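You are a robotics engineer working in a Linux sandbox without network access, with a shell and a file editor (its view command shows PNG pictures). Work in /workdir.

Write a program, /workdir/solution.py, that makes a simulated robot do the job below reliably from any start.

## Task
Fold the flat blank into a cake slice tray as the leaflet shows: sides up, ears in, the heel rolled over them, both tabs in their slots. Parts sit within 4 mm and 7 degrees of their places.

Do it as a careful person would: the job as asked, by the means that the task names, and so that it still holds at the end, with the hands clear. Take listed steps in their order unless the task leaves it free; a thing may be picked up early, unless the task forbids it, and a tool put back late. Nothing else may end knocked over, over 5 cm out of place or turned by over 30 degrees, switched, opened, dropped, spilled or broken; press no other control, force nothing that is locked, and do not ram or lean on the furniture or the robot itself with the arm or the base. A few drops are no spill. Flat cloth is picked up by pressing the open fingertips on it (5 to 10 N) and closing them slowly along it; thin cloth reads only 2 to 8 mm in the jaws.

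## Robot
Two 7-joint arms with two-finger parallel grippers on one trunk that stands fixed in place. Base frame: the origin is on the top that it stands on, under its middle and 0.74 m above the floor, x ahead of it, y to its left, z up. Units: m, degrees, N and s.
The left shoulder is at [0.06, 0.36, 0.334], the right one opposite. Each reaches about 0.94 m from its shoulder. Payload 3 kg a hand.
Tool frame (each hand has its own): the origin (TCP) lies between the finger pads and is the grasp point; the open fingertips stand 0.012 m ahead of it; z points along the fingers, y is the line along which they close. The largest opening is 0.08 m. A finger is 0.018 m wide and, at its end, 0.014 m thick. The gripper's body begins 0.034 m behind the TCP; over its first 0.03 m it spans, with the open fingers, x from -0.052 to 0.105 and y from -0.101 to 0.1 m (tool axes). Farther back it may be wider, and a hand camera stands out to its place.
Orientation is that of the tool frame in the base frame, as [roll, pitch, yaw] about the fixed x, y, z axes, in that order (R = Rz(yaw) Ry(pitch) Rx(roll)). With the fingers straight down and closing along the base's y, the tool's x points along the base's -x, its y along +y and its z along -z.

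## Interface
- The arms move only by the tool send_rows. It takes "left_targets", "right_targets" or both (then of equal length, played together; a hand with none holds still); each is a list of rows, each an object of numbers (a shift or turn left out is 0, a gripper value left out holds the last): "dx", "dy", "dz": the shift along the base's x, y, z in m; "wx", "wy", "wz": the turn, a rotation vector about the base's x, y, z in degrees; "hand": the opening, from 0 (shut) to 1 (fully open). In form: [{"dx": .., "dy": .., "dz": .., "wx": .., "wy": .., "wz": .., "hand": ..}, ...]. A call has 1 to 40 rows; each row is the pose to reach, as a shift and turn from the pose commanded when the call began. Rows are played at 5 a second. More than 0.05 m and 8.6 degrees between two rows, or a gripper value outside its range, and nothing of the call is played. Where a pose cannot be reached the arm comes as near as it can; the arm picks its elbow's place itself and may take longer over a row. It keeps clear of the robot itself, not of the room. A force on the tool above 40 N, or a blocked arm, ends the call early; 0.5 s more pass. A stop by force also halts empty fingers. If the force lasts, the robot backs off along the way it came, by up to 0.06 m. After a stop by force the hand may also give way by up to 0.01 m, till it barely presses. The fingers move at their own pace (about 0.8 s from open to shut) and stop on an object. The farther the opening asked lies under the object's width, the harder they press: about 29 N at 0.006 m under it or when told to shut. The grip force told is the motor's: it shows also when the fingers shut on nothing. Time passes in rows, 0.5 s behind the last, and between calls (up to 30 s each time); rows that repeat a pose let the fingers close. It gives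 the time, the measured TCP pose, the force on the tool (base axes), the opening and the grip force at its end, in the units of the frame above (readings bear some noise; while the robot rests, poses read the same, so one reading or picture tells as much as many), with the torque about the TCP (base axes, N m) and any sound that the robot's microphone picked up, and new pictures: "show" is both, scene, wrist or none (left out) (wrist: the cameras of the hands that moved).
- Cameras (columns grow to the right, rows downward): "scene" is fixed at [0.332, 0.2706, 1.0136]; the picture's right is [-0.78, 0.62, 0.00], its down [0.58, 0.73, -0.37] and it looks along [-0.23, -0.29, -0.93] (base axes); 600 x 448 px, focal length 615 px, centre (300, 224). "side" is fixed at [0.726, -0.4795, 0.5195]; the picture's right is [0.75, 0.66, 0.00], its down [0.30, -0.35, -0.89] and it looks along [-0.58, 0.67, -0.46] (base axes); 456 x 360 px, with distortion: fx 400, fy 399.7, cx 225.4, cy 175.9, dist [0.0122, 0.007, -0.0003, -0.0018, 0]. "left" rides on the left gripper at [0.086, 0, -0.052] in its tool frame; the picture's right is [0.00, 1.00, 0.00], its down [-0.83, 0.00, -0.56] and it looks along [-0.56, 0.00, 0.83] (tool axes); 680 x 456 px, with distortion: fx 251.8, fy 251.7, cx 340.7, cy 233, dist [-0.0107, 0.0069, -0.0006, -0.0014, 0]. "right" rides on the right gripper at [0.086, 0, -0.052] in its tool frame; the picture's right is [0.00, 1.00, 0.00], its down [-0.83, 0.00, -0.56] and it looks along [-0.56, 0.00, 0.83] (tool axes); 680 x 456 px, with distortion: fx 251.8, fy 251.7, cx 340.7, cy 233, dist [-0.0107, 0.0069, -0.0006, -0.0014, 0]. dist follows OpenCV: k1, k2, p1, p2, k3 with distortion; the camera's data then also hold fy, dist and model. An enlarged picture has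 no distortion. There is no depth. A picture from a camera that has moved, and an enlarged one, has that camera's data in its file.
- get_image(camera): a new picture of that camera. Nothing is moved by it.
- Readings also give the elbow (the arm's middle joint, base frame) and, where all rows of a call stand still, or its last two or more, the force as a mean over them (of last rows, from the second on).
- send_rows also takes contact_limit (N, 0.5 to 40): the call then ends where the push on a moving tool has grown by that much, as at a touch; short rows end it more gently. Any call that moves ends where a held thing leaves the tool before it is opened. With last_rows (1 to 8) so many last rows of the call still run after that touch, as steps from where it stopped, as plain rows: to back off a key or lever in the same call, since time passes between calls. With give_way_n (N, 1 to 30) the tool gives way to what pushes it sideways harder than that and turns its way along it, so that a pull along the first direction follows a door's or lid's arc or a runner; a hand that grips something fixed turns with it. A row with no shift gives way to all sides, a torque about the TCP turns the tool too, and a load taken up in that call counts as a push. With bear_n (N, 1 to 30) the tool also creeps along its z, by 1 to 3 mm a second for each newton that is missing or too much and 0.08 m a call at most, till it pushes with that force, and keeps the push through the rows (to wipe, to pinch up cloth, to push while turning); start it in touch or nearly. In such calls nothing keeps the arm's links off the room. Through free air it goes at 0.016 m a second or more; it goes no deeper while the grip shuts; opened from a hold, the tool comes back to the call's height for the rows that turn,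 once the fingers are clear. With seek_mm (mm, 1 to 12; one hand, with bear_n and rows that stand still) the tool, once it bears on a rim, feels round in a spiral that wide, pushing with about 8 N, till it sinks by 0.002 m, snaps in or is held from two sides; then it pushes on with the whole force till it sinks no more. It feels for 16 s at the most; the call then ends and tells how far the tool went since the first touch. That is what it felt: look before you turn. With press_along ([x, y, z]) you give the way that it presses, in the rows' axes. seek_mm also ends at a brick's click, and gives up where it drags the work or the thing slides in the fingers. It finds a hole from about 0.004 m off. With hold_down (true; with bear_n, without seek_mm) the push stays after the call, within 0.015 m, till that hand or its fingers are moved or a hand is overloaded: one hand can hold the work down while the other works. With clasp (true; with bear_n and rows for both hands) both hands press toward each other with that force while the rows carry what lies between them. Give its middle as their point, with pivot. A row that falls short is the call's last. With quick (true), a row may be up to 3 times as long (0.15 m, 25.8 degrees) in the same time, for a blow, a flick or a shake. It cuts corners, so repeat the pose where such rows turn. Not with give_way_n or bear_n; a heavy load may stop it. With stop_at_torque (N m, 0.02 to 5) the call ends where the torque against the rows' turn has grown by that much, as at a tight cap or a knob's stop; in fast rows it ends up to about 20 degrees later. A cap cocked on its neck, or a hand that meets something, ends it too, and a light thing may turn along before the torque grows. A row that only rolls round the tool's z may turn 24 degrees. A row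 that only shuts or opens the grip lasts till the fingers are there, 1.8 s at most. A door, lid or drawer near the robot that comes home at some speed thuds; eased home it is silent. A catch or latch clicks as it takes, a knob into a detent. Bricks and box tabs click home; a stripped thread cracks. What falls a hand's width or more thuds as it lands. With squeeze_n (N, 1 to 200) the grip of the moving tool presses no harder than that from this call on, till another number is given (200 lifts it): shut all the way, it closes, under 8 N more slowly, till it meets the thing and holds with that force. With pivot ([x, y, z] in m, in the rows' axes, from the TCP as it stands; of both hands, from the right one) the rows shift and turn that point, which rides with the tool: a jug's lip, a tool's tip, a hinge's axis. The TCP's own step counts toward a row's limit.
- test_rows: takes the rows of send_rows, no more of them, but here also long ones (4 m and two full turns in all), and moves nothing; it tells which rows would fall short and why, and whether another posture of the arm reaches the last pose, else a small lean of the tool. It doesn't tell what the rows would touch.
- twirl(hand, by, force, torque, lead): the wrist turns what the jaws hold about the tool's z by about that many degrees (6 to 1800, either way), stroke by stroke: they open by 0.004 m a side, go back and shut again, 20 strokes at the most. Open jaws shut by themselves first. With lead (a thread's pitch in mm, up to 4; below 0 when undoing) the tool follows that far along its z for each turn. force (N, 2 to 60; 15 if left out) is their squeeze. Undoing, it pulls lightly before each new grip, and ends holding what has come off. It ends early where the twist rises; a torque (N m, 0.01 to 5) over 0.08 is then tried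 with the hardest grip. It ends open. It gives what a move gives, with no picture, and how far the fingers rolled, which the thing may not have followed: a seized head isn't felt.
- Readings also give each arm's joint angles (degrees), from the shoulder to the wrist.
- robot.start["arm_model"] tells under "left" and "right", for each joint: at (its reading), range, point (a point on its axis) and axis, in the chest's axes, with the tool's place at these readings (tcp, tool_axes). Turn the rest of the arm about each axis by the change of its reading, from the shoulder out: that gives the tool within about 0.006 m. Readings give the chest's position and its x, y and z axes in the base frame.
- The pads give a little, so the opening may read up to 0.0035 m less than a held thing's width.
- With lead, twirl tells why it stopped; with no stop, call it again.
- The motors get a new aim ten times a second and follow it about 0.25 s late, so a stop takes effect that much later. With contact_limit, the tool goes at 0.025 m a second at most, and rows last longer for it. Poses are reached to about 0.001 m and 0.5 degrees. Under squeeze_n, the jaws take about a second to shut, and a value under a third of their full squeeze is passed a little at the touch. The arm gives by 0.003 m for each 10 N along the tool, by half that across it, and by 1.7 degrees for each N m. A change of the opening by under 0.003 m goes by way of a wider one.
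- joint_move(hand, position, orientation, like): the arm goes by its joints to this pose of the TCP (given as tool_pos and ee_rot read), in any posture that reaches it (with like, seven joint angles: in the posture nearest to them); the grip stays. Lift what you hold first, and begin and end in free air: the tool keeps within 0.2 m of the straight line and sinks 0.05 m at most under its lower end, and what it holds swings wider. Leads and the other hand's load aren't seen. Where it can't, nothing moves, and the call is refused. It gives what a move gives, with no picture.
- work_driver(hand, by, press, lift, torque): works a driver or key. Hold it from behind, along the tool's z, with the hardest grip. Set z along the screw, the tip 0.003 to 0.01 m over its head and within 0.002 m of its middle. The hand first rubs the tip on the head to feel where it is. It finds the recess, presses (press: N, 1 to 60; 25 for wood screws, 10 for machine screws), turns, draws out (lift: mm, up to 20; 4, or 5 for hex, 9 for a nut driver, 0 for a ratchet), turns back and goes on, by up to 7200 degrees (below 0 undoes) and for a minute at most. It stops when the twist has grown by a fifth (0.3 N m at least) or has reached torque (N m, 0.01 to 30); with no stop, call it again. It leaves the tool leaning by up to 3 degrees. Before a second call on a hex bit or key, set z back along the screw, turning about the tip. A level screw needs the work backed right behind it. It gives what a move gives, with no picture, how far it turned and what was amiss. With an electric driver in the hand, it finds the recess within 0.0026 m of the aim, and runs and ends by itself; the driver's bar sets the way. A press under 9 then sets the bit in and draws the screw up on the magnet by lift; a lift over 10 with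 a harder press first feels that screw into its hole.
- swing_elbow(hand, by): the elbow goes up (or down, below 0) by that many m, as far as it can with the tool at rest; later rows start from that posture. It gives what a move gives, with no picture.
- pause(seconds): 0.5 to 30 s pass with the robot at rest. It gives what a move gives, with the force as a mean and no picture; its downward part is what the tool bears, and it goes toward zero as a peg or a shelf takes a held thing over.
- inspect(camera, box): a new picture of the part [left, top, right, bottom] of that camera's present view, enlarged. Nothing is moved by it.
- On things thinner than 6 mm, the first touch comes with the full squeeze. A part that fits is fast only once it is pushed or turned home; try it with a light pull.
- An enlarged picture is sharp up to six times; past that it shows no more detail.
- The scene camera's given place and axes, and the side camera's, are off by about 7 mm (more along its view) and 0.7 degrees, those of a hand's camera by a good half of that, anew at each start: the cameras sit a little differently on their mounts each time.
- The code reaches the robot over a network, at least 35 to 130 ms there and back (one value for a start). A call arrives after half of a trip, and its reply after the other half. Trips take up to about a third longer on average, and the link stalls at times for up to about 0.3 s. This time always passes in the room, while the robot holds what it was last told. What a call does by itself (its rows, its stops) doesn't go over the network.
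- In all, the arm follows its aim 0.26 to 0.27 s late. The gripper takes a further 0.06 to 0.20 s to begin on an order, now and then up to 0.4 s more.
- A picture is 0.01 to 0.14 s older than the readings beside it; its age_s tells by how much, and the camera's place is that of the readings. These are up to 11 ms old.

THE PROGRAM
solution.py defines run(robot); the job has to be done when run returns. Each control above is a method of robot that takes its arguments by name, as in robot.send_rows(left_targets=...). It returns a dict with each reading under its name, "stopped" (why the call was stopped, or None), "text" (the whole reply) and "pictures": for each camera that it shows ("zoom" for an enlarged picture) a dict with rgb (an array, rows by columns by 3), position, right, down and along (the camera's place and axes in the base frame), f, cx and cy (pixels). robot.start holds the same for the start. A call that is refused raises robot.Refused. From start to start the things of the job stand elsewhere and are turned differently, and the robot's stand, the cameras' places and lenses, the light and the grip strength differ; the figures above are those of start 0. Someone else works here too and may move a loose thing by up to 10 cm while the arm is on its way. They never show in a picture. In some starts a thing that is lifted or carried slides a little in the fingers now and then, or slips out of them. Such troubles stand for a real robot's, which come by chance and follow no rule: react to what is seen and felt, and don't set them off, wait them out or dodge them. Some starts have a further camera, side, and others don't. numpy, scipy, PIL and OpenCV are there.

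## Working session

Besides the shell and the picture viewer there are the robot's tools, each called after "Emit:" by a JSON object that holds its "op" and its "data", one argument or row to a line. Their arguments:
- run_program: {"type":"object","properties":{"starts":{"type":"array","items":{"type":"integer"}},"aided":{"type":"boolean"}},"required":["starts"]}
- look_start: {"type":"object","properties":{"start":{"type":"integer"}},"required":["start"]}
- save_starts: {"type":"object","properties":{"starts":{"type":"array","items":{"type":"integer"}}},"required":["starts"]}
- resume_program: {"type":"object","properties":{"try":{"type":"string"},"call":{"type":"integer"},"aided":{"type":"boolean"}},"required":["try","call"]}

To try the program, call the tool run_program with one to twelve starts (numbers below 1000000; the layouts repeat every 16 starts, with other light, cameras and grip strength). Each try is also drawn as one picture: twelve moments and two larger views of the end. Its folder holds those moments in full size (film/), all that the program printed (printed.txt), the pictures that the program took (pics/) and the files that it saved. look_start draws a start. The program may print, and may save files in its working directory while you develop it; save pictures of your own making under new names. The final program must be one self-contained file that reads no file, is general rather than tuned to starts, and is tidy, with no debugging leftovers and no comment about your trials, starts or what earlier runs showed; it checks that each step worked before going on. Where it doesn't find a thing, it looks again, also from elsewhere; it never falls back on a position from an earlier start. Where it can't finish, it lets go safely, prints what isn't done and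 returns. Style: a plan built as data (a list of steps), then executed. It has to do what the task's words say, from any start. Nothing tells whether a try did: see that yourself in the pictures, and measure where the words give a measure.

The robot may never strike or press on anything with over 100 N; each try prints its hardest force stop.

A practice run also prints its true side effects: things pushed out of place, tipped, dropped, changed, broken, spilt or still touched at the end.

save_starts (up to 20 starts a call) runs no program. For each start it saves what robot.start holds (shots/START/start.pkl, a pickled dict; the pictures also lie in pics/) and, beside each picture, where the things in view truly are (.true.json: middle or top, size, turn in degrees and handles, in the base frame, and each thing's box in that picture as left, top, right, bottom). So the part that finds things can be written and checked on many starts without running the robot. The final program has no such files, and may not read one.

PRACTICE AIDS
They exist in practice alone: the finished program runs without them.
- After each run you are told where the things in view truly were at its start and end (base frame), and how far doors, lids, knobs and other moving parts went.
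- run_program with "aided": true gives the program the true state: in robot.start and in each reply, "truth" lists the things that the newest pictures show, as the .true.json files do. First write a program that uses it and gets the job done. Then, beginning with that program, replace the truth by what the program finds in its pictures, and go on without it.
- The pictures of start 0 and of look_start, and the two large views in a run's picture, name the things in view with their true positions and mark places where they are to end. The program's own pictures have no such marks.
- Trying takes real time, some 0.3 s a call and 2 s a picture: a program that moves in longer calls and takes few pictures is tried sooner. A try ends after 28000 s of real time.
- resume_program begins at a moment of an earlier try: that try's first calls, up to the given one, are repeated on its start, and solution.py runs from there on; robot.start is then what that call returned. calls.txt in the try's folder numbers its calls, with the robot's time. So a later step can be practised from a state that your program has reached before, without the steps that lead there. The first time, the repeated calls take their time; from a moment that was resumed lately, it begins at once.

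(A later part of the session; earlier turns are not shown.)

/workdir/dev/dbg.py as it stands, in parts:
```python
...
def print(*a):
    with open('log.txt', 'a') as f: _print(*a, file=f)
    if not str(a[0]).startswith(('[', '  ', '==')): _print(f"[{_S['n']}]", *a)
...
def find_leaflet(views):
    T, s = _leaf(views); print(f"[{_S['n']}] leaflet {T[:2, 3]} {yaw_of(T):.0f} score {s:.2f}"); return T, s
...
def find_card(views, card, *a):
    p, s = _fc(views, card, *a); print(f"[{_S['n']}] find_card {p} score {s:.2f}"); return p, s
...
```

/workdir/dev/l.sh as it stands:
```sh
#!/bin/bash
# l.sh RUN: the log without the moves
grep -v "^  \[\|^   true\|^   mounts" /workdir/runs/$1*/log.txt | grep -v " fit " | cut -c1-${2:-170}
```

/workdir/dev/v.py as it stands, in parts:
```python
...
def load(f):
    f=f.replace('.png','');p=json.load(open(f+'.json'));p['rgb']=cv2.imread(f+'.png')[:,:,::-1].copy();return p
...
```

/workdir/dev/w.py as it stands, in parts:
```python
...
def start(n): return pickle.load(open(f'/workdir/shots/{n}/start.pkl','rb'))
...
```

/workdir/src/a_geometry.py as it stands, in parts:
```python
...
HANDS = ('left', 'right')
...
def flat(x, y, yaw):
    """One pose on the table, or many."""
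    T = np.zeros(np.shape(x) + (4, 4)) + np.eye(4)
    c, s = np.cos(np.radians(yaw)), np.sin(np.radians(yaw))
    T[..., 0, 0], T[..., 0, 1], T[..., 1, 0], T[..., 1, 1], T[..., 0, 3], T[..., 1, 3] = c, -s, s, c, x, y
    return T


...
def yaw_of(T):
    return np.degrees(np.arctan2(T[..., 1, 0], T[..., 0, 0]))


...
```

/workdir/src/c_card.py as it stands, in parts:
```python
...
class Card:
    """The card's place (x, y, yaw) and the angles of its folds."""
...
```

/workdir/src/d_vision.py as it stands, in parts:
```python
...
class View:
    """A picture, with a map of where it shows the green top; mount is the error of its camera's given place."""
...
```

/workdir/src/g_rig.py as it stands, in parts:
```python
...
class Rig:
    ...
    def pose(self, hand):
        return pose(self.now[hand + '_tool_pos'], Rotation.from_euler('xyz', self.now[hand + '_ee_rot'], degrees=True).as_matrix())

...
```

```bash
cd /workdir; for s in 30 17 21 24; do echo "#### $s"; dev/l.sh 071_start$s 150; done
```

```text
#### 30
== [0] find the blank and the leaflet t 5
[4] leaflet [0.323 0.013] 9 score 0.94
[4] find_card [  0.144  -0.151 214.   ] score 0.87
[4] find_card [  0.144  -0.151 214.   ] score 0.87
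[4] KICK [ 0.076 -0.059  0.   ]
== [4] measure the blank and the cameras t 15
[6] find_card [  0.149  -0.155 214.667] score 0.86
[21] find_card [  0.149  -0.155 214.667] score 0.86
[23] leaflet [0.317 0.013] 8 score 0.93
[23] KICK [ 0.056 -0.04   0.   ]
== [23] fold the left side up t 69
[25] leaflet [0.312 0.013] 8 score 0.91
[25] setup L of 1: None t 73
[25] setup L of 30133: ease 12 merit 4 [ 0.255 -0.266] 120 tip left -90 way 7 [[60, 19, 25, 135, -17, 29, 20], [41, 16, -28, 156, -142, -11, -54]] t 1
[25] setup L of 1: None t 129
[25] leg left way 10/20 steps 16/16 to [ 0.17  -0.155] -170 q [61, 28, 15, 123, -24, 39, -34]
[31] find_card [   0.149   -0.145 -146.526] score 0.72
[31] setup L of 1: None t 158
[31] leg left way 11/20 steps 14/16 to [ 0.226 -0.235] 150 q [87, 21, -6, 136, 32, 22, -94]
[47] setup L of 1: None t 194
[47] leg left way 7/20 steps 8/8 to [ 0.255 -0.266] 120 q [60, 39, 11, 106, 2, 29, -53]
[63] setup L of 1: None t 221
[63] leg left way 11/20 steps 3/3 to [ 0.255 -0.266] 120 q [54, 46, 22, 92, -15, 55, -150]
[75] setup L of 1: ease 13 merit 5 [ 0.254 -0.266] 120 tip left -90 way 7 [[42, 24, 42, 134, -31, 32, 30], [41, 16, -28, 157, -142, -11, -54]] t 236
== [116] fold the right side up t 321
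[118] leaflet [0.317 0.013] 8 score 0.73
[118] setup R of 1: ease 16 merit 11 [ 0.255 -0.265] 120 tip left -90 way 7 [[40, 13, 26, 144, -14, 25, 36], [32, 13, -20, 161, -149, -8, -49]] t 324
[149] KICK [-0.024  0.057  0.   ]
== [149] turn the left ear in t 379
[151] leaflet [0.312 0.013] 8 score 0.72
[151] setup ears of 1: None t 381
[151] setup ears of 30133: ease 11 merit 2 [ 0.25  -0.132] -70 tip right -90 way 1 [[56, 13, -54, 151, -153, -24, 47], [61, 12, 7, 144, -4, 24, 91]] t
[151] setup ears of 1: None t 400
[151] leg left way 2/9 steps 9/16 to [ 0.188 -0.17 ] 160 q [50, 39, 21, 110, -33, 27, 34]
[156] LEAFLET MOVED [0.409, 0.026, 0.133] [0.439, -0.86, 0.133] -90.0
[157] LEAFLET MOVED [0.439, -0.86, 0.133] [0.409, 0.026, 0.133] -81.0
[160] find_card [  0.256  -0.27  120.601] score 0.26
[160] setup ears of 1: None t 433
[160] leg left way 1/9 steps 10/16 to [ 0.179 -0.158] 165 q [53, 55, 25, 77, -21, 63, 22]
[179] setup ears of 1: None t 459
[179] leg left way 1/9 steps 9/16 to [ 0.167 -0.087] -155 q [47, 31, 24, 121, -7, 37, 58]
[189] setup ears of 1: None t 475
[189] leg left way 1/9 steps 9/16 to [ 0.203 -0.083] -115 q [79, 16, -7, 144, 33, 22, 65]
[199] setup ears of 1: None t 490
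[199] leg right way 1/9 steps 10/12 to [ 0.222 -0.121] -75 q [32, 8, 29, 158, -8, 26, 8]
[214] setup ears of 1: None t 514
[214] leg left way 3/9 steps 4/4 to [ 0.25  -0.132] -70 q [65, 17, 5, 140, -6, 33, -4]
[225] setup ears of 1: ease 11 merit 3 [ 0.247 -0.132] -71 tip right -90 way 1 [[56, 12, -55, 152, -154, -23, 48], [61, 12, 7, 144, -4, 24, 91]] t 530
[227] LEAFLET MOVED [0.409, 0.026, 0.133] [0.439, -0.86, 0.133] -90.0
[228] LEAFLET MOVED [0.439, -0.86, 0.133] [0.409, 0.026, 0.133] -81.0
== [249] turn the right ear in t 588
== [257] raise the heel wall t 614
[259] leaflet [0.312 0.013] 8 score 0.64
[259] setup heel of 1: ease 11 merit 3 [ 0.245 -0.132] -70 tip right -90 way 1 [[22, 20, -20, 156, -124, -9, 18], [60, 2, 9, 148, 0, 31, 90]] t 618
[259] setup heel of 30133: ease 11 merit 2 [ 0.245 -0.132] -70 tip right -90 way 1 [[56, 12, -55, 152, -154, -23, 47], [60, 2, 9, 148, 0, 31, 90]] t 6
[259] setup heel of 1: ease 11 merit 3 [ 0.245 -0.132] -70 tip right -90 way 1 [[22, 20, -20, 156, -124, -9, 18], [60, 2, 9, 148, 0, 31, 90]] t 638
== [296] roll the heel over the ears t 735
== [298] press the tabs into their slots t 744
== [308] take the hands off t 758
== [319] see that the tray holds t 769
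== [319] put the arms away t 769
the tray is folded
#### 17
== [0] find the blank and the leaflet t 5
[4] leaflet [ 0.344 -0.003] 16 score 0.97
[4] find_card [ 0.187 -0.095 99.333] score 0.99
[4] find_card [ 0.187 -0.095 99.333] score 0.99
[4] KICK [0.018 0.06  0.   ]
== [4] measure the blank and the cameras t 14
[6] find_card [ 0.181 -0.099 99.333] score 0.98
[20] find_card [ 0.181 -0.099 99.333] score 0.98
[22] leaflet [0.344 0.002] 15 score 0.94
[22] KICK [0.078 0.056 0.   ]
== [22] fold the left side up t 70
[24] leaflet [ 0.344 -0.003] 15 score 0.99
[24] setup L of 1: None t 73
[24] setup L of 30133: ease 20 merit 12 [ 0.275 -0.266] 120 tip left -90 way 7 [[58, 19, 24, 134, -17, 29, 18], [43, 18, -32, 154, -139, -14, -58]] t 
[24] setup L of 1: None t 140
[24] leg left way 9/20 steps 16/16 to [ 0.25  -0.248] 110 q [35, 18, 24, 149, -20, 6, -12]
[33] find_card [ 0.185 -0.099 91.365] score 0.18
[33] setup L of 1: None t 170
[33] leg left way 9/20 steps 14/14 to [ 0.275 -0.266] 120 q [56, 20, 14, 144, -22, 7, 10]
[47] setup L of 1: ease 20 merit 13 [ 0.275 -0.265] 120 tip left -90 way 7 [[58, 19, 24, 135, -16, 29, 18], [43, 18, -32, 153, -139, -14, -57]] t 201
== [85] fold the right side up t 267
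[87] leaflet [ 0.344 -0.003] 15 score 0.99
[87] setup R of 1: ease 20 merit 15 [ 0.276 -0.266] 119 tip left -90 way 7 [[37, 14, 26, 142, -14, 25, 33], [34, 14, -26, 159, -143, -10, -56]] t 270
[128] KICK [-0.044  0.035  0.   ]
== [128] turn the left ear in t 345
[130] leaflet [ 0.344 -0.003] 15 score 0.94
[130] setup ears of 1: None t 348
[130] setup ears of 30133: ease 10 merit 2 [ 0.275 -0.11 ] -80 tip right -90 way 1 [[60, 12, -55, 152, -154, -23, 61], [35, 13, 26, 145, -13, 24, 83]]
[130] setup ears of 1: None t 371
[130] leg left way 8/9 steps 7/16 to [ 0.206 -0.155] 150 q [49, 45, 25, 98, -12, 40, -77]
[139] find_card [  0.279  -0.269 118.838] score 0.21
[139] setup ears of 1: None t 405
[139] leg left way 0/9 steps 8/16 to [ 0.237 -0.203] 155 q [9, 27, 61, 141, -46, 34, 47]
[147] setup ears of 1: None t 426
[147] leg left way 1/9 steps 10/16 to [ 0.209 -0.112] -165 q [33, 46, 39, 103, -27, 50, 59]
[167] setup ears of 1: None t 452
[167] leg left way 1/9 steps 9/16 to [ 0.217 -0.096] -125 q [58, 21, 8, 135, 15, 27, 64]
[180] setup ears of 1: None t 469
[180] leg right way 1/9 steps 10/12 to [ 0.247 -0.11 ] -85 q [45, 6, 13, 158, -1, 26, 7]
[193] setup ears of 1: None t 487
[193] leg right way 1/9 steps 3/3 to [ 0.275 -0.11 ] -80 q [44, 6, 14, 159, -18, 24, -19]
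[201] setup ears of 1: ease 10 merit 1 [ 0.273 -0.111] -80 tip right -90 way 1 [[60, 11, -56, 153, -155, -23, 62], [71, 11, -7, 145, 3, 24, 71]] t 498
== [225] turn the right ear in t 551
== [234] raise the heel wall t 582
[236] leaflet [ 0.344 -0.003] 15 score 0.99
[236] setup heel of 1: ease 12 merit 5 [ 0.282 -0.106] -84 tip right -90 way 1 [[26, 20, -22, 157, -120, -9, 27], [28, 1, 32, 149, -1, 30, 68]] t 586
[236] setup heel of 30133: ease 9 merit -1 [ 0.282 -0.106] -84 tip right -90 way 1 [[61, 11, -56, 153, -156, -22, 67], [28, 1, 32, 149, -1, 30, 68]] t
[236] setup heel of 1: ease 12 merit 5 [ 0.282 -0.106] -84 tip right -90 way 1 [[26, 20, -22, 157, -120, -9, 27], [28, 1, 32, 149, -1, 30, 68]] t 612
== [273] roll the heel over the ears t 716
== [275] press the tabs into their slots t 725
== [284] take the hands off t 739
== [294] see that the tray holds t 751
== [294] put the arms away t 751
[298] LEAFLET MOVED [0.437, 0.021, 0.133] [0.489, -0.81, 0.133] -90.0
[298] LEAFLET MOVED [0.489, -0.81, 0.133] [0.437, 0.021, 0.133] -75.0
[299] LEAFLET MOVED [0.437, 0.021, 0.133] [0.489, -0.81, 0.133] -90.0
the tray is folded
#### 21
== [0] find the blank and the leaflet t 5
[4] leaflet [ 0.317 -0.089] -16 score 0.71
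[4] find_card [ 0.141 -0.061 91.333] score 0.85
[4] find_card [ 0.141 -0.061 91.333] score 0.85
[4] KICK [ 0.087 -0.022  0.   ]
== [4] measure the blank and the cameras t 15
[6] find_card [ 0.144 -0.073 92.   ] score 0.67
[23] find_card [ 0.14  -0.077 92.   ] score 0.88
[25] leaflet [ 0.317 -0.11 ] -12 score 0.95
[25] KICK [ 0.036 -0.06   0.   ]
== [25] fold the left side up t 81
[27] leaflet [ 0.317 -0.105] -13 score 0.95
[27] setup L of 1: None t 86
[27] setup L of 30133: ease 20 merit 13 [0.299 0.223] -130 tip right 90 way 1 [[18, 12, 43, 149, -20, 23, 47], [48, 19, -32, 153, -139, -14, -62]] t 1
[27] setup L of 1: None t 176
[27] leg left way 8/20 steps 16/16 to [0.186 0.065] 150 q [100, 27, -23, 126, 17, 40, -9]
[34] find_card [ 0.143 -0.076 91.308] score 0.38
[34] setup L of 1: None t 202
[34] leg left way 8/20 steps 16/16 to [0.188 0.09 ] 160 q [6, 51, 70, 135, -63, 58, 34]
[50] setup L of 1: None t 240
[50] leg right way 10/20 steps 15/15 to [0.299 0.223] -130 q [45, 19, 25, 141, -41, 28, -53]
[66] setup L of 1: ease 20 merit 12 [0.302 0.222] -131 tip right 90 way 1 [[19, 12, 43, 149, -20, 23, 48], [49, 19, -32, 152, -139, -15, -64]] t 272
== [113] fold the right side up t 368
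[115] leaflet [ 0.317 -0.105] -13 score 0.95
[115] setup R of 1: ease 19 merit 14 [0.302 0.221] -131 tip right 90 way 1 [[38, 23, 42, 135, -30, 31, 38], [50, 23, -29, 144, -144, -19, -53]] t 371
[147] KICK [-0.064  0.027  0.   ]
== [147] turn the left ear in t 436
[149] leaflet [ 0.317 -0.105] -13 score 0.96
[149] setup ears of 1: None t 439
[149] setup ears of 30133: ease 15 merit 3 [0.281 0.097] 50 tip left 90 way 0 [[-10, 0, 27, 162, 0, 18, -112], [94, 11, -26, 147, 13, 23, 97]] t 467
[149] setup ears of 1: None t 467
[149] leg right way 0/9 steps 11/16 to [0.21  0.168] -70 q [33, 13, 42, 148, -21, 24, 30]
turn the left ear in: the sides are not between the fingers (gap 0.000 m)
[158] find_card [   0.317    0.246 -132.925] score 0.44
== [158] turn the left ear in t 490
[160] leaflet [ 0.317 -0.105] -13 score 0.96
[160] setup ears of 1: None t 493
[160] setup ears of 30133: ease 11 merit 2 [0.25  0.132] 70 tip left 90 way 0 [[56, 13, -55, 151, -153, -24, 47], [61, 12, 7, 144, -4, 24, 91]] t 520
[160] setup ears of 1: None t 520
[160] leg left way 3/9 steps 10/16 to [0.35  0.243] -175 q [70, 24, -60, 148, -137, -18, 20]
[172] setup ears of 1: None t 552
[172] leg right way 1/9 steps 9/16 to [0.344 0.223] 145 q [31, 56, 37, 83, -27, 57, 66]
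[191] setup ears of 1: None t 587
[191] leg right way 3/9 steps 10/16 to [0.278 0.221] 105 q [35, 42, 28, 102, -41, 46, -61]
[205] setup ears of 1: None t 613
[205] leg right way 3/9 steps 9/9 to [0.25  0.132] 70 q [42, 35, 26, 114, -30, 46, -20]
[217] setup ears of 1: ease 11 merit 2 [0.252 0.134] 71 tip left 90 way 0 [[55, 12, -55, 152, -154, -23, 48], [61, 12, 7, 143, -4, 24, 90]] t 633
== [242] turn the right ear in t 681
== [250] raise the heel wall t 704
[252] leaflet [ 0.317 -0.105] -13 score 0.94
[252] setup heel of 1: ease 9 merit 3 [0.255 0.132] 73 tip left 90 way 0 [[22, 20, -21, 156, -126, -9, 20], [59, 2, 9, 147, -1, 31, 85]] t 708
[252] setup heel of 30133: ease 11 merit 2 [0.255 0.132] 73 tip left 90 way 0 [[56, 12, -55, 152, -154, -23, 50], [59, 2, 9, 147, -1, 31, 85]] t 738
[252] setup heel of 1: ease 9 merit 3 [0.255 0.132] 73 tip left 90 way 0 [[22, 20, -21, 156, -126, -9, 20], [59, 2, 9, 147, -1, 31, 85]] t 738
== [290] roll the heel over the ears t 846
== [292] press the tabs into their slots t 855
== [303] take the hands off t 873
== [313] see that the tray holds t 884
== [313] put the arms away t 884
the tray is folded
#### 24
== [0] find the blank and the leaflet t 5
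[4] leaflet [-0.06   0.018] -177 score 0.82
[4] find_card [  0.228  -0.036 114.   ] score 0.93
[4] find_card [  0.228  -0.036 114.   ] score 0.93
[4] KICK [-0.004  0.063  0.   ]
== [4] measure the blank and the cameras t 15
[6] find_card [  0.216  -0.05  114.   ] score 0.96
[22] find_card [  0.216  -0.05  114.   ] score 0.96
[24] leaflet [-0.071 -0.003] 180 score 0.81
[24] KICK [-0.052  0.035  0.   ]
== [24] fold the left side up t 81
[26] leaflet [-0.071 -0.003] 180 score 0.84
[26] setup L of 1: None t 85
[26] setup L of 30133: ease 20 merit 13 [ 0.23  -0.188] 70 tip left 90 way 1 [[17, 3, 48, 159, -8, 19, -56], [59, 17, -29, 155, -142, -13, -167]] t 18
[26] setup L of 1: None t 185
[26] leg left way 8/20 steps 14/14 to [ 0.23  -0.188] 70 q [81, 11, -6, 151, 4, 29, 0]
[33] find_card [  0.222  -0.049 115.431] score 0.74
[33] setup L of 1: None t 212
[33] leg left way 8/20 steps 12/12 to [ 0.23  -0.188] 70 q [77, 16, -8, 141, 5, 33, -1]
[42] setup L of 1: ease 20 merit 12 [ 0.23  -0.187] 71 tip left -90 way 7 [[-12, 9, 73, 158, -25, 21, -43], [59, 17, -29, 155, -142, -13, 13]] t 237
== [78] fold the right side up t 308
[80] leaflet [-0.092  0.007] -169 score 0.58
[80] setup R of 1: ease 20 merit 14 [ 0.229 -0.186] 70 tip left -90 way 7 [[8, 23, 42, 135, -30, 31, -18], [65, 16, -27, 157, -143, -11, 22]] t 310
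[112] KICK [-0.06   0.006  0.   ]
== [112] turn the left ear in t 367
[114] leaflet [-0.071 -0.003] 180 score 0.84
[114] setup ears of 1: None t 369
[114] setup ears of 30133: ease 11 merit 1 [ 0.225 -0.086] 60 tip left -90 way 1 [[-4, 3, 48, 160, -6, 19, -70], [106, 13, -55, 151, -154, -23, 57]] t
[114] setup ears of 1: None t 404
[114] leg left way 0/9 steps 9/9 to [ 0.225 -0.086] 60 q [13, 7, 46, 155, -14, 21, -42]
[124] find_card [ 0.232 -0.185 70.916] score 0.36
[124] setup ears of 1: None t 445
[124] leg left way 0/9 steps 7/7 to [ 0.225 -0.086] 60 q [12, 11, 41, 150, -18, 23, -40]
[128] setup ears of 1: ease 11 merit -0 [ 0.225 -0.085] 60 tip left -90 way 1 [[18, 21, 23, 153, -44, 11, -36], [106, 13, -55, 151, -153, -24, 57]] t 
== [148] turn the right ear in t 507
== [157] raise the heel wall t 532
[159] leaflet [-0.071 -0.003] -177 score 0.66
[159] setup heel of 1: None t 535
[159] setup heel of 30133: ease 11 merit -1 [0.25  0.132] 70 tip left 90 way 0 [[56, 13, -55, 151, -153, -24, 47], [77, 2, -9, 148, 1, 31, 88]] t 563
[159] setup heel of 1: None t 563
[161] setup heel of 1: None t 605
[161] leg right way 0/9 steps 9/9 to [0.25  0.132] 70 q [59, 27, 4, 119, -4, 35, -174]
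[175] setup heel of 1: ease 11 merit -2 [0.249 0.133] 70 tip left -90 way 1 [[56, 13, -55, 151, -153, -23, 47], [78, 2, -9, 147, 1, 31, -91]] t 636
== [227] roll the heel over the ears t 744
== [229] press the tabs into their slots t 754
== [240] take the hands off t 774
== [251] see that the tray holds t 786
== [251] put the arms away t 786
the tray is folded
```

View /workdir/runs/071_start30/film.png

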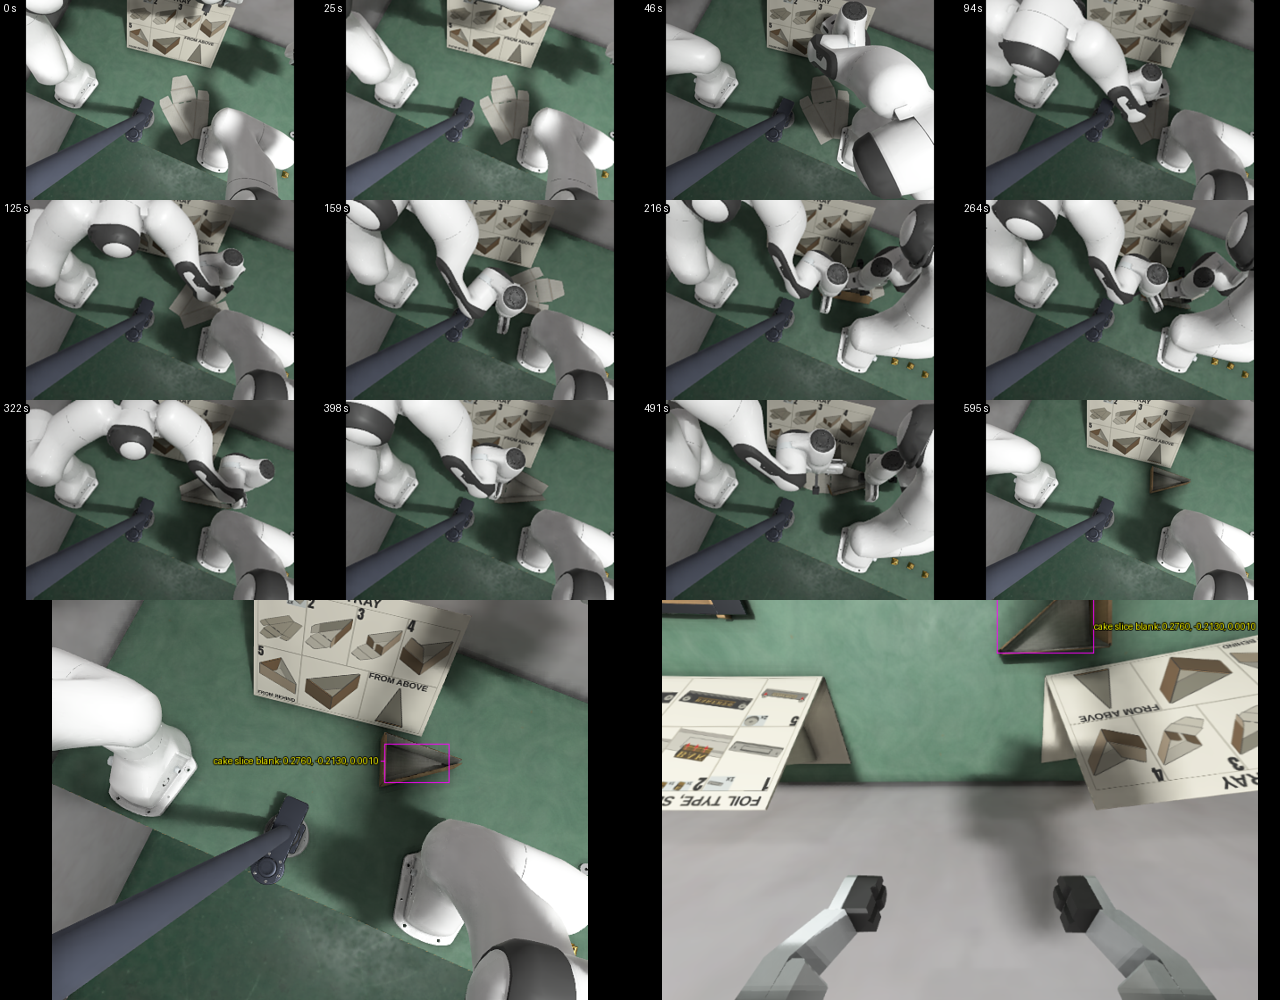

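Emit:
{"op": "save_starts", "data": {
  "starts": [100,101,102,103,104,105,106,107,108,109,110,111,112,113,114,115,116,117,118,119]
}}

```text
shots/100: start.pkl, pics/000_scene.true.json, pics/000_right.true.json, pics/000_left.true.json, pics/000_side.true.json
shots/101: start.pkl, pics/000_scene.true.json, pics/000_right.true.json, pics/000_left.true.json, pics/000_side.true.json
shots/102: start.pkl, pics/000_scene.true.json, pics/000_right.true.json, pics/000_left.true.json, pics/000_side.true.json
shots/103: start.pkl, pics/000_scene.true.json, pics/000_right.true.json, pics/000_left.true.json, pics/000_side.true.json
shots/104: start.pkl, pics/000_scene.true.json, pics/000_right.true.json, pics/000_left.true.json, pics/000_side.true.json
shots/105: start.pkl, pics/000_scene.true.json, pics/000_right.true.json, pics/000_left.true.json, pics/000_side.true.json
shots/106: start.pkl, pics/000_scene.true.json, pics/000_right.true.json, pics/000_left.true.json, pics/000_side.true.json
shots/107: start.pkl, pics/000_scene.true.json, pics/000_right.true.json, pics/000_left.true.json, pics/000_side.true.json
shots/108: start.pkl, pics/000_scene.true.json, pics/000_right.true.json, pics/000_left.true.json, pics/000_side.true.json
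shots/109: start.pkl, pics/000_scene.true.json, pics/000_right.true.json, pics/000_left.true.json, pics/000_side.true.json
shots/110: start.pkl, pics/000_scene.true.json, pics/000_right.true.json, pics/000_left.true.json, pics/000_side.true.json
shots/111: start.pkl, pics/000_scene.true.json, pics/000_right.true.json, pics/000_left.true.json, pics/000_side.true.json
shots/112: start.pkl, pics/000_scene.true.json, pics/000_right.true.json, pics/000_left.true.json, pics/000_side.true.json
shots/113: start.pkl, pics/000_scene.true.json, pics/000_right.true.json, pics/000_left.true.json, pics/000_side.true.json
shots/114: start.pkl, pics/000_scene.true.json, pics/000_right.true.json, pics/000_left.true.json, pics/000_side.true.json
shots/115: start.pkl, pics/000_scene.true.json, pics/000_right.true.json, pics/000_left.true.json, pics/000_side.true.json
shots/116: start.pkl, pics/000_scene.true.json, pics/000_right.true.json, pics/000_left.true.json, pics/000_side.true.json
shots/117: start.pkl, pics/000_scene.true.json, pics/000_right.true.json, pics/000_left.true.json, pics/000_side.true.json
shots/118: start.pkl, pics/000_scene.true.json, pics/000_right.true.json, pics/000_left.true.json, pics/000_side.true.json
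shots/119: start.pkl, pics/000_scene.true.json, pics/000_right.true.json, pics/000_left.true.json, pics/000_side.true.json
```

Emit:
{"op": "save_starts", "data": {
  "starts": [120,121,122,123,124,125,126,127,128,129,130,131,132,133,134,135,136,137,138,139]
}}

```text
shots/120: start.pkl, pics/000_scene.true.json, pics/000_right.true.json, pics/000_left.true.json, pics/000_side.true.json
shots/121: start.pkl, pics/000_scene.true.json, pics/000_right.true.json, pics/000_left.true.json, pics/000_side.true.json
shots/122: start.pkl, pics/000_scene.true.json, pics/000_right.true.json, pics/000_left.true.json, pics/000_side.true.json
shots/123: start.pkl, pics/000_scene.true.json, pics/000_right.true.json, pics/000_left.true.json, pics/000_side.true.json
shots/124: start.pkl, pics/000_scene.true.json, pics/000_right.true.json, pics/000_left.true.json, pics/000_side.true.json
shots/125: start.pkl, pics/000_scene.true.json, pics/000_right.true.json, pics/000_left.true.json, pics/000_side.true.json
shots/126: start.pkl, pics/000_scene.true.json, pics/000_right.true.json, pics/000_left.true.json, pics/000_side.true.json
shots/127: start.pkl, pics/000_scene.true.json, pics/000_right.true.json, pics/000_left.true.json, pics/000_side.true.json
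shots/128: start.pkl, pics/000_scene.true.json, pics/000_right.true.json, pics/000_left.true.json, pics/000_side.true.json
shots/129: start.pkl, pics/000_scene.true.json, pics/000_right.true.json, pics/000_left.true.json, pics/000_side.true.json
shots/130: start.pkl, pics/000_scene.true.json, pics/000_right.true.json, pics/000_left.true.json, pics/000_side.true.json
shots/131: start.pkl, pics/000_scene.true.json, pics/000_right.true.json, pics/000_left.true.json, pics/000_side.true.json
shots/132: start.pkl, pics/000_scene.true.json, pics/000_right.true.json, pics/000_left.true.json, pics/000_side.true.json
shots/133: start.pkl, pics/000_scene.true.json, pics/000_right.true.json, pics/000_left.true.json, pics/000_side.true.json
shots/134: start.pkl, pics/000_scene.true.json, pics/000_right.true.json, pics/000_left.true.json, pics/000_side.true.json
shots/135: start.pkl, pics/000_scene.true.json, pics/000_right.true.json, pics/000_left.true.json, pics/000_side.true.json
shots/136: start.pkl, pics/000_scene.true.json, pics/000_right.true.json, pics/000_left.true.json, pics/000_side.true.json
shots/137: start.pkl, pics/000_scene.true.json, pics/000_right.true.json, pics/000_left.true.json, pics/000_side.true.json
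shots/138: start.pkl, pics/000_scene.true.json, pics/000_right.true.json, pics/000_left.true.json, pics/000_side.true.json
shots/139: start.pkl, pics/000_scene.true.json, pics/000_right.true.json, pics/000_left.true.json, pics/000_side.true.json
```

```bash
cd /workdir; ls shots/100 shots/100/pics; cat shots/100/pics/*scene.true.json | head -50; cat dev/sim.py
```

```text
shots/100:
pics
start.pkl

shots/100/pics:
000_left.json
000_left.png
000_left.true.json
000_right.json
000_right.png
000_right.true.json
000_scene.json
000_scene.png
000_scene.true.json
000_side.json
000_side.png
000_side.true.json
{"time_s": 0.0, "things": [{"name": "cake slice blank", "centre": [0.187, -0.039, 0.001], "size": [0.112, 0.175, 0.002], "yaw": -61.0, "tilt": 0, "foot_top_z": [0.0, 0.002], "box": [274, 219, 359, 304]}, {"name": "leaflet", "centre": [0.478, -0.11, 0.133], "size": [0.42, 0.193, 0.265], "yaw": -87.0, "tilt": 0, "foot_top_z": [0.0, 0.265], "box": [197, 349, 500, 448]}]}exec(open('/workdir/dev/w.py').read())
rng=np.random.default_rng(int(os.environ.get('SEED',0)))
def fake(job):
    rig=job.rig
    def setq(h,q):
        rig.now[h+'_joint angles']=np.degrees(q);T=rig.arms[h].place(q)
        rig.now[h+'_tool_pos']=T[:3,3];rig.now[h+'_ee_rot']=Rotation.from_matrix(T[:3,:3]).as_euler('xyz',degrees=True)
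    def go(h,*poses,**k):
        q=rig.joints(h)[None]
        for T in dense([rig.pose(h),*poses],.02)[1:]: q=rig.arms[h].solve(q,T,10)[0]
        setq(h,q[0])
    def travel(room,card,h,q):
        rig.lift(h)
        if ROUTE: joint_route(room,card,h,rig.joints(h),q,rig.joints(OTHER[h]),0)
        setq(h,q)
    rig.play=lambda h,p,*a,**k:go(h,*p);rig.go=go;rig.travel=travel;rig.unload=lambda h:None;rig.press=lambda *a:None;rig.jaws=lambda *a,**k:None;rig.gap=lambda h:.017
    job.watch_leaflet=job.fixed_views=lambda *a:None
    job.look=lambda *a,**k:None
    drag=job.drag
    def d(hand,way,frames):
        A=job.card.frame;drag(hand,way,frames);B=job.card.frame
        turn=(yaw_of(B)-yaw_of(A)+180)%360-180;p=(B@way.poses[-1])[:3,3]
        job.card.put(about(p,Z,-turn*rng.uniform(.15,.4)+rng.normal())@shifted(B,np.r_[rng.normal(size=2)*.001,0]))
    job.drag=d
    leg=job.leg
    def l(frames,ways):
        r=leg(frames,ways)
        job.log.append('x' if not r else f"{r[0][0]}{ways.index(r[1])}:{len(r[3])}/{len(frames)}")
        return r
    def scout():
        for h in HANDS: job.park(h)
        job.log.append('SCOUT');b=job.room.sides[1]<.6;job.room.sides[1]=.6;return b
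    job.scout=scout
    job.leg=l;job.log=[]
    return go
ROUTE=int(os.environ.get('ROUTE',0))
def sim(n,upto=4):
    job=world(n);go=fake(job)
    job.card.state[:3]+=rng.normal(size=3)*[.001,.001,.5]
    for h in HANDS: job.park(h)
    for name,ways,foll,folds in (('L',SIDE_WAYS[1],SIDE_WAYS[-1],[57,0,0,0]),('R',SIDE_WAYS[-1],None,[57,57,0,0]),('ears',EARS_WAYS,HEEL_WAYS,[90,90,88,88]),('heel',HEEL_WAYS,None,[90]*4))[:upto]:
        t=time.time();job.log=[]
        try: job.take_stations(ways,foll)
        except Trouble as e: print(n,name,'TROUBLE',e,job.card.state[:3],' '.join(job.log));return
        s=job.setup
        print(n,name,f'ease {s.ease*1000:.0f} merit {s.merit*1000:.0f}',job.card.state[:3],s.tip,s.facing,'|',' '.join(job.log),f't {time.time()-t:.0f}',flush=True)
        if name=='ears': job.grip(s.tip)
        job.card.folds[:4]=folds
if __name__=='__main__':
    for n in sys.argv[1:]: sim(int(n))
```

```bash
cd /workdir; cat dev/w.py; cat > dev/srv.py <<'EOF'
import sys,glob,json,pickle
exec(''.join(open(f).read() for f in sorted(glob.glob('/workdir/src/[a-h]_*.py'))))
for n in sys.argv[1:]:
    st=pickle.load(open(f'/workdir/shots/{n}/start.pkl','rb'))
    T={}
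    for m in [n]+[k.split('/')[-1] for k in glob.glob('/workdir/shots/*') if int(k.split('/')[-1])%16==int(n)%16]:
        for f in glob.glob(f'/workdir/shots/{m}/pics/*.true.json'):
            for t in json.load(open(f))['things']:
                if t['name'] in('leaflet','cake slice blank') and abs(t['centre'][1])<.5: T.setdefault(t['name'],t)
    V=[View(p,np.zeros(6)) for c,p in st['pictures'].items() if c not in HANDS]
    L,ls=find_leaflet(V);p,s=find_card(V,Card([0,0,0]))
    t=T['cake slice blank'];B=flat(*t['centre'][:2],t['yaw']+90)@pose([-.0875,0,0]);E=np.linalg.inv(B)@flat(*p)
    l=T.get('leaflet')
    if l:
        A=flat(*l['centre'][:2],l['yaw']+90)@pose([-.0965,0,0]);F=np.linalg.inv(A)@L
        le=f"{F[0,3]*1000:.0f} {F[1,3]*1000:.0f} {yaw_of(F):.0f}"
    else: le=f'? {L[:2,3].round(3)} {yaw_of(L):.0f}'
    print(n,int(n)%16,len(V),f"leaf {ls:.2f} err {le} | card {s:.2f} err {E[0,3]*1000:.0f} {E[1,3]*1000:.0f} {yaw_of(E):.0f} | hands",np.round(st['left_tool_pos'],2),np.round(st['right_tool_pos'],2),flush=True)
EOF
(python3 dev/srv.py $(seq 100 119) > /tmp/a.txt &  python3 dev/srv.py $(seq 120 139) > /tmp/b.txt; wait); cat /tmp/a.txt /tmp/b.txt | sort -k2,2n
```

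```text
import os
os.environ['OMP_NUM_THREADS']=os.environ['OPENBLAS_NUM_THREADS']='1'
import glob,pickle,base64,time,json,sys
for _f in sorted(glob.glob('/workdir/src/[a-h]_*.py')): exec(open(_f).read())
np.set_printoptions(precision=3,suppress=True,linewidth=200)
def state(run,n):
    return pickle.loads(base64.b64decode(open(f'/workdir/runs/{run}/state_{n:03d}.txt').read()))
def restore(run,n):
    st=state(run,n)
    class R: start=dict(st['now'],pictures=dict.fromkeys(st['mounts']))
    job=Job(R());job.card.state[:]=st['state'];job.room.leaflet=st['leaflet'];job.room.table=st['table'];job.gripping=st['gripping'];job.loose=st['loose'];job.rig.mounts=st['mounts'];return job,st
D=lambda q:np.degrees(q).round().astype(int).tolist()
def start(n): return pickle.load(open(f'/workdir/shots/{n}/start.pkl','rb'))
BEHIND={0:(-.11,-.03,174,.36),8:(-.07,0.01,180,.41),10:(-.10,.05,176,.355),15:(-.065,.04,179,.36)}
REAR={2:-.155,5:-.105,14:-.12,9:-.08}
def truth(n):
    th=json.load(open(f'/workdir/shots/{n}/pics/000_scene.true.json'))['things']
    t=th[0];B=flat(*t['centre'][:2],t['yaw']+90)@pose([-.0875,0,0])
    if n in BEHIND: x,y,a,e=BEHIND[n];return B,flat(x,y,a)
    t=[t for t in th if t['name']=='leaflet'][0]
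    return B,flat(*t['centre'][:2],t['yaw']+90)@pose([-.0965,0,0])
def world(n):
    class R: start=globals()['start'](n)
    job=Job(R());B,L=truth(n);job.card.put(B);job.room.leaflet=L;half,depth=Room.LEAFLET[:2]
    job.room.note_on_table(moved(L,np.array([[depth,half,0],[depth,-half,0]])));job.room.note_on_table(moved(B,job.card.dots()[:,:3]));return job
112 0 2 leaf 0.76 err ? [-0.113  0.023] 177 | card 0.98 err 4 -3 0 | hands [0.47 0.31 0.3 ] [ 0.58 -0.1   0.32]
128 0 2 leaf 0.83 err ? [-0.108  0.034] 176 | card 1.00 err -6 -0 0 | hands [0.5  0.41 0.34] [ 0.62 -0.04  0.25]
113 1 2 leaf 0.95 err 11 -2 -0 | card 0.91 err -4 -9 0 | hands [0.55 0.12 0.27] [ 0.6  -0.37  0.29]
129 1 2 leaf 0.96 err 7 4 1 | card 0.99 err -1 6 -0 | hands [0.55 0.12 0.26] [ 0.52 -0.33  0.3 ]
114 2 2 leaf 0.96 err 10 -6 0 | card 0.92 err 10 -10 0 | hands [ 0.48 -0.03  0.32] [ 0.46 -0.49  0.31]
130 2 2 leaf 0.95 err -6 -10 2 | card 0.91 err -8 -13 -0 | hands [ 0.49 -0.    0.27] [ 0.42 -0.46  0.26]
115 3 2 leaf 0.79 err 10 4 0 | card 0.93 err -3 11 1 | hands [0.58 0.12 0.34] [ 0.55 -0.42  0.27]
131 3 2 leaf 0.97 err -5 -1 0 | card 0.93 err 4 5 1 | hands [0.51 0.12 0.26] [ 0.52 -0.37  0.28]
100 4 2 leaf 0.98 err 10 -1 -0 | card 0.96 err 12 -5 -1 | hands [0.54 0.06 0.31] [ 0.51 -0.44  0.27]
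116 4 2 leaf 0.81 err -5 11 -0 | card 0.88 err -1 17 -0 | hands [0.56 0.07 0.29] [ 0.42 -0.38  0.31]
132 4 2 leaf 0.91 err 6 10 -0 | card 0.95 err -8 -8 -0 | hands [0.56 0.01 0.33] [ 0.41 -0.31  0.31]
101 5 2 leaf 0.95 err -18 13 1 | card 0.84 err 14 12 0 | hands [0.47 0.14 0.26] [ 0.48 -0.23  0.33]
117 5 2 leaf 0.92 err 1 -0 -0 | card 0.85 err -13 -1 -1 | hands [0.54 0.16 0.32] [ 0.53 -0.26  0.31]
133 5 2 leaf 0.99 err 1 1 -0 | card 0.87 err -1 1 -1 | hands [0.54 0.13 0.27] [ 0.5  -0.25  0.24]
102 6 2 leaf 0.95 err 8 14 0 | card 0.87 err 17 -1 -1 | hands [0.59 0.23 0.28] [ 0.52 -0.24  0.28]
118 6 2 leaf 0.96 err -8 14 0 | card 0.87 err -14 4 0 | hands [0.49 0.22 0.33] [ 0.46 -0.14  0.32]
134 6 2 leaf 0.84 err -3 -8 1 | card 0.89 err -3 15 -0 | hands [0.57 0.24 0.32] [ 0.56 -0.24  0.33]
103 7 2 leaf 0.95 err 12 7 -1 | card 0.97 err 1 9 -0 | hands [0.57 0.36 0.24] [ 0.53 -0.19  0.27]
119 7 2 leaf 0.96 err 11 -9 -1 | card 0.99 err 12 7 -0 | hands [0.5  0.25 0.25] [ 0.51 -0.16  0.26]
135 7 2 leaf 0.98 err 7 7 -1 | card 1.00 err -7 -1 1 | hands [0.46 0.25 0.33] [ 0.54 -0.14  0.27]
104 8 2 leaf 0.87 err ? [-0.081  0.007] 180 | card 0.98 err 10 7 0 | hands [0.54 0.3  0.33] [ 0.62 -0.29  0.34]
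120 8 2 leaf 0.79 err ? [-0.076 -0.003] -179 | card 0.99 err -9 4 0 | hands [0.51 0.24 0.32] [ 0.54 -0.14  0.31]
136 8 2 leaf 0.79 err ? [-0.065  0.002] 180 | card 0.97 err -9 -7 0 | hands [0.55 0.21 0.28] [ 0.63 -0.18  0.31]
105 9 2 leaf 0.03 err -719 319 167 | card 0.67 err 23 -9 -1 | hands [0.59 0.02 0.28] [ 0.4  -0.54  0.27]
121 9 2 leaf 0.91 err 8 -16 0 | card 0.95 err -11 11 -0 | hands [ 0.6  -0.04  0.33] [ 0.43 -0.51  0.34]
137 9 2 leaf 0.90 err 17 1 0 | card 0.97 err -9 -10 -0 | hands [ 0.57 -0.08  0.26] [ 0.42 -0.54  0.25]
106 10 2 leaf 0.84 err ? [-0.092  0.061] 177 | card 0.98 err 0 12 -0 | hands [0.45 0.47 0.28] [0.48 0.04 0.24]
122 10 2 leaf 0.62 err ? [-0.103  0.05 ] 179 | card 0.99 err -3 -3 1 | hands [0.42 0.46 0.34] [0.61 0.01 0.33]
138 10 2 leaf 0.59 err ? [-0.119  0.045] -175 | card 0.98 err 18 0 -0 | hands [0.44 0.51 0.34] [ 0.53 -0.01  0.29]
107 11 2 leaf 0.98 err -3 -15 0 | card 0.89 err -12 -13 -0 | hands [0.56 0.32 0.25] [ 0.56 -0.19  0.3 ]
123 11 2 leaf 0.95 err 7 1 0 | card 0.86 err 4 -4 -1 | hands [0.59 0.32 0.34] [ 0.46 -0.15  0.33]
139 11 2 leaf 0.94 err -9 -10 -1 | card 0.91 err -10 -0 -1 | hands [0.52 0.2  0.3 ] [ 0.5  -0.21  0.28]
108 12 2 leaf 0.58 err -10 1 -1 | card 0.98 err -11 4 -1 | hands [0.51 0.22 0.24] [ 0.46 -0.16  0.24]
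124 12 2 leaf 0.88 err -10 2 -3 | card 0.91 err -12 11 1 | hands [0.46 0.17 0.34] [ 0.55 -0.22  0.25]
109 13 2 leaf 0.92 err 5 3 -1 | card 0.99 err -1 3 -1 | hands [0.48 0.02 0.26] [ 0.5  -0.41  0.33]
125 13 2 leaf 0.94 err 10 -13 0 | card 1.00 err 11 1 -1 | hands [0.52 0.01 0.3 ] [ 0.51 -0.47  0.28]
110 14 2 leaf 0.97 err 4 1 0 | card 0.70 err -4 -0 1 | hands [ 0.48 -0.03  0.29] [ 0.34 -0.51  0.24]
126 14 2 leaf 0.93 err 11 -22 -1 | card 0.84 err -1 22 0 | hands [ 0.41 -0.03  0.25] [ 0.35 -0.44  0.32]
111 15 2 leaf 0.64 err ? [-0.076  0.029] 177 | card 1.00 err 5 3 1 | hands [0.52 0.28 0.3 ] [ 0.67 -0.15  0.32]
127 15 2 leaf 0.61 err ? [-0.092  0.029] -179 | card 0.92 err 1 -3 -0 | hands [0.47 0.32 0.33] [ 0.64 -0.22  0.32]
```

```bash
cd /workdir; cat > /tmp/g.py <<'EOF'
import sys,glob,json,pickle
exec(''.join(open(f).read() for f in sorted(glob.glob('/workdir/src/[a-h]_*.py'))))
from PIL import Image
rows=[]
for n in sys.argv[1:]:
    st=pickle.load(open(f'/workdir/shots/{n}/start.pkl','rb'))
    ims=[]
    for c,p in st['pictures'].items():
        v=View(p,np.zeros(6))
        ims.append(np.vstack([cv2.resize(v.rgb,(400,280)),cv2.resize(np.dstack([v.green*255]*3),(400,280))]))
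    rows.append(np.hstack(ims))
Image.fromarray(np.uint8(np.vstack(rows))).save('/workdir/view/g.png')
EOF
python3 /tmp/g.py 105 138
```

```text
(no output)
```

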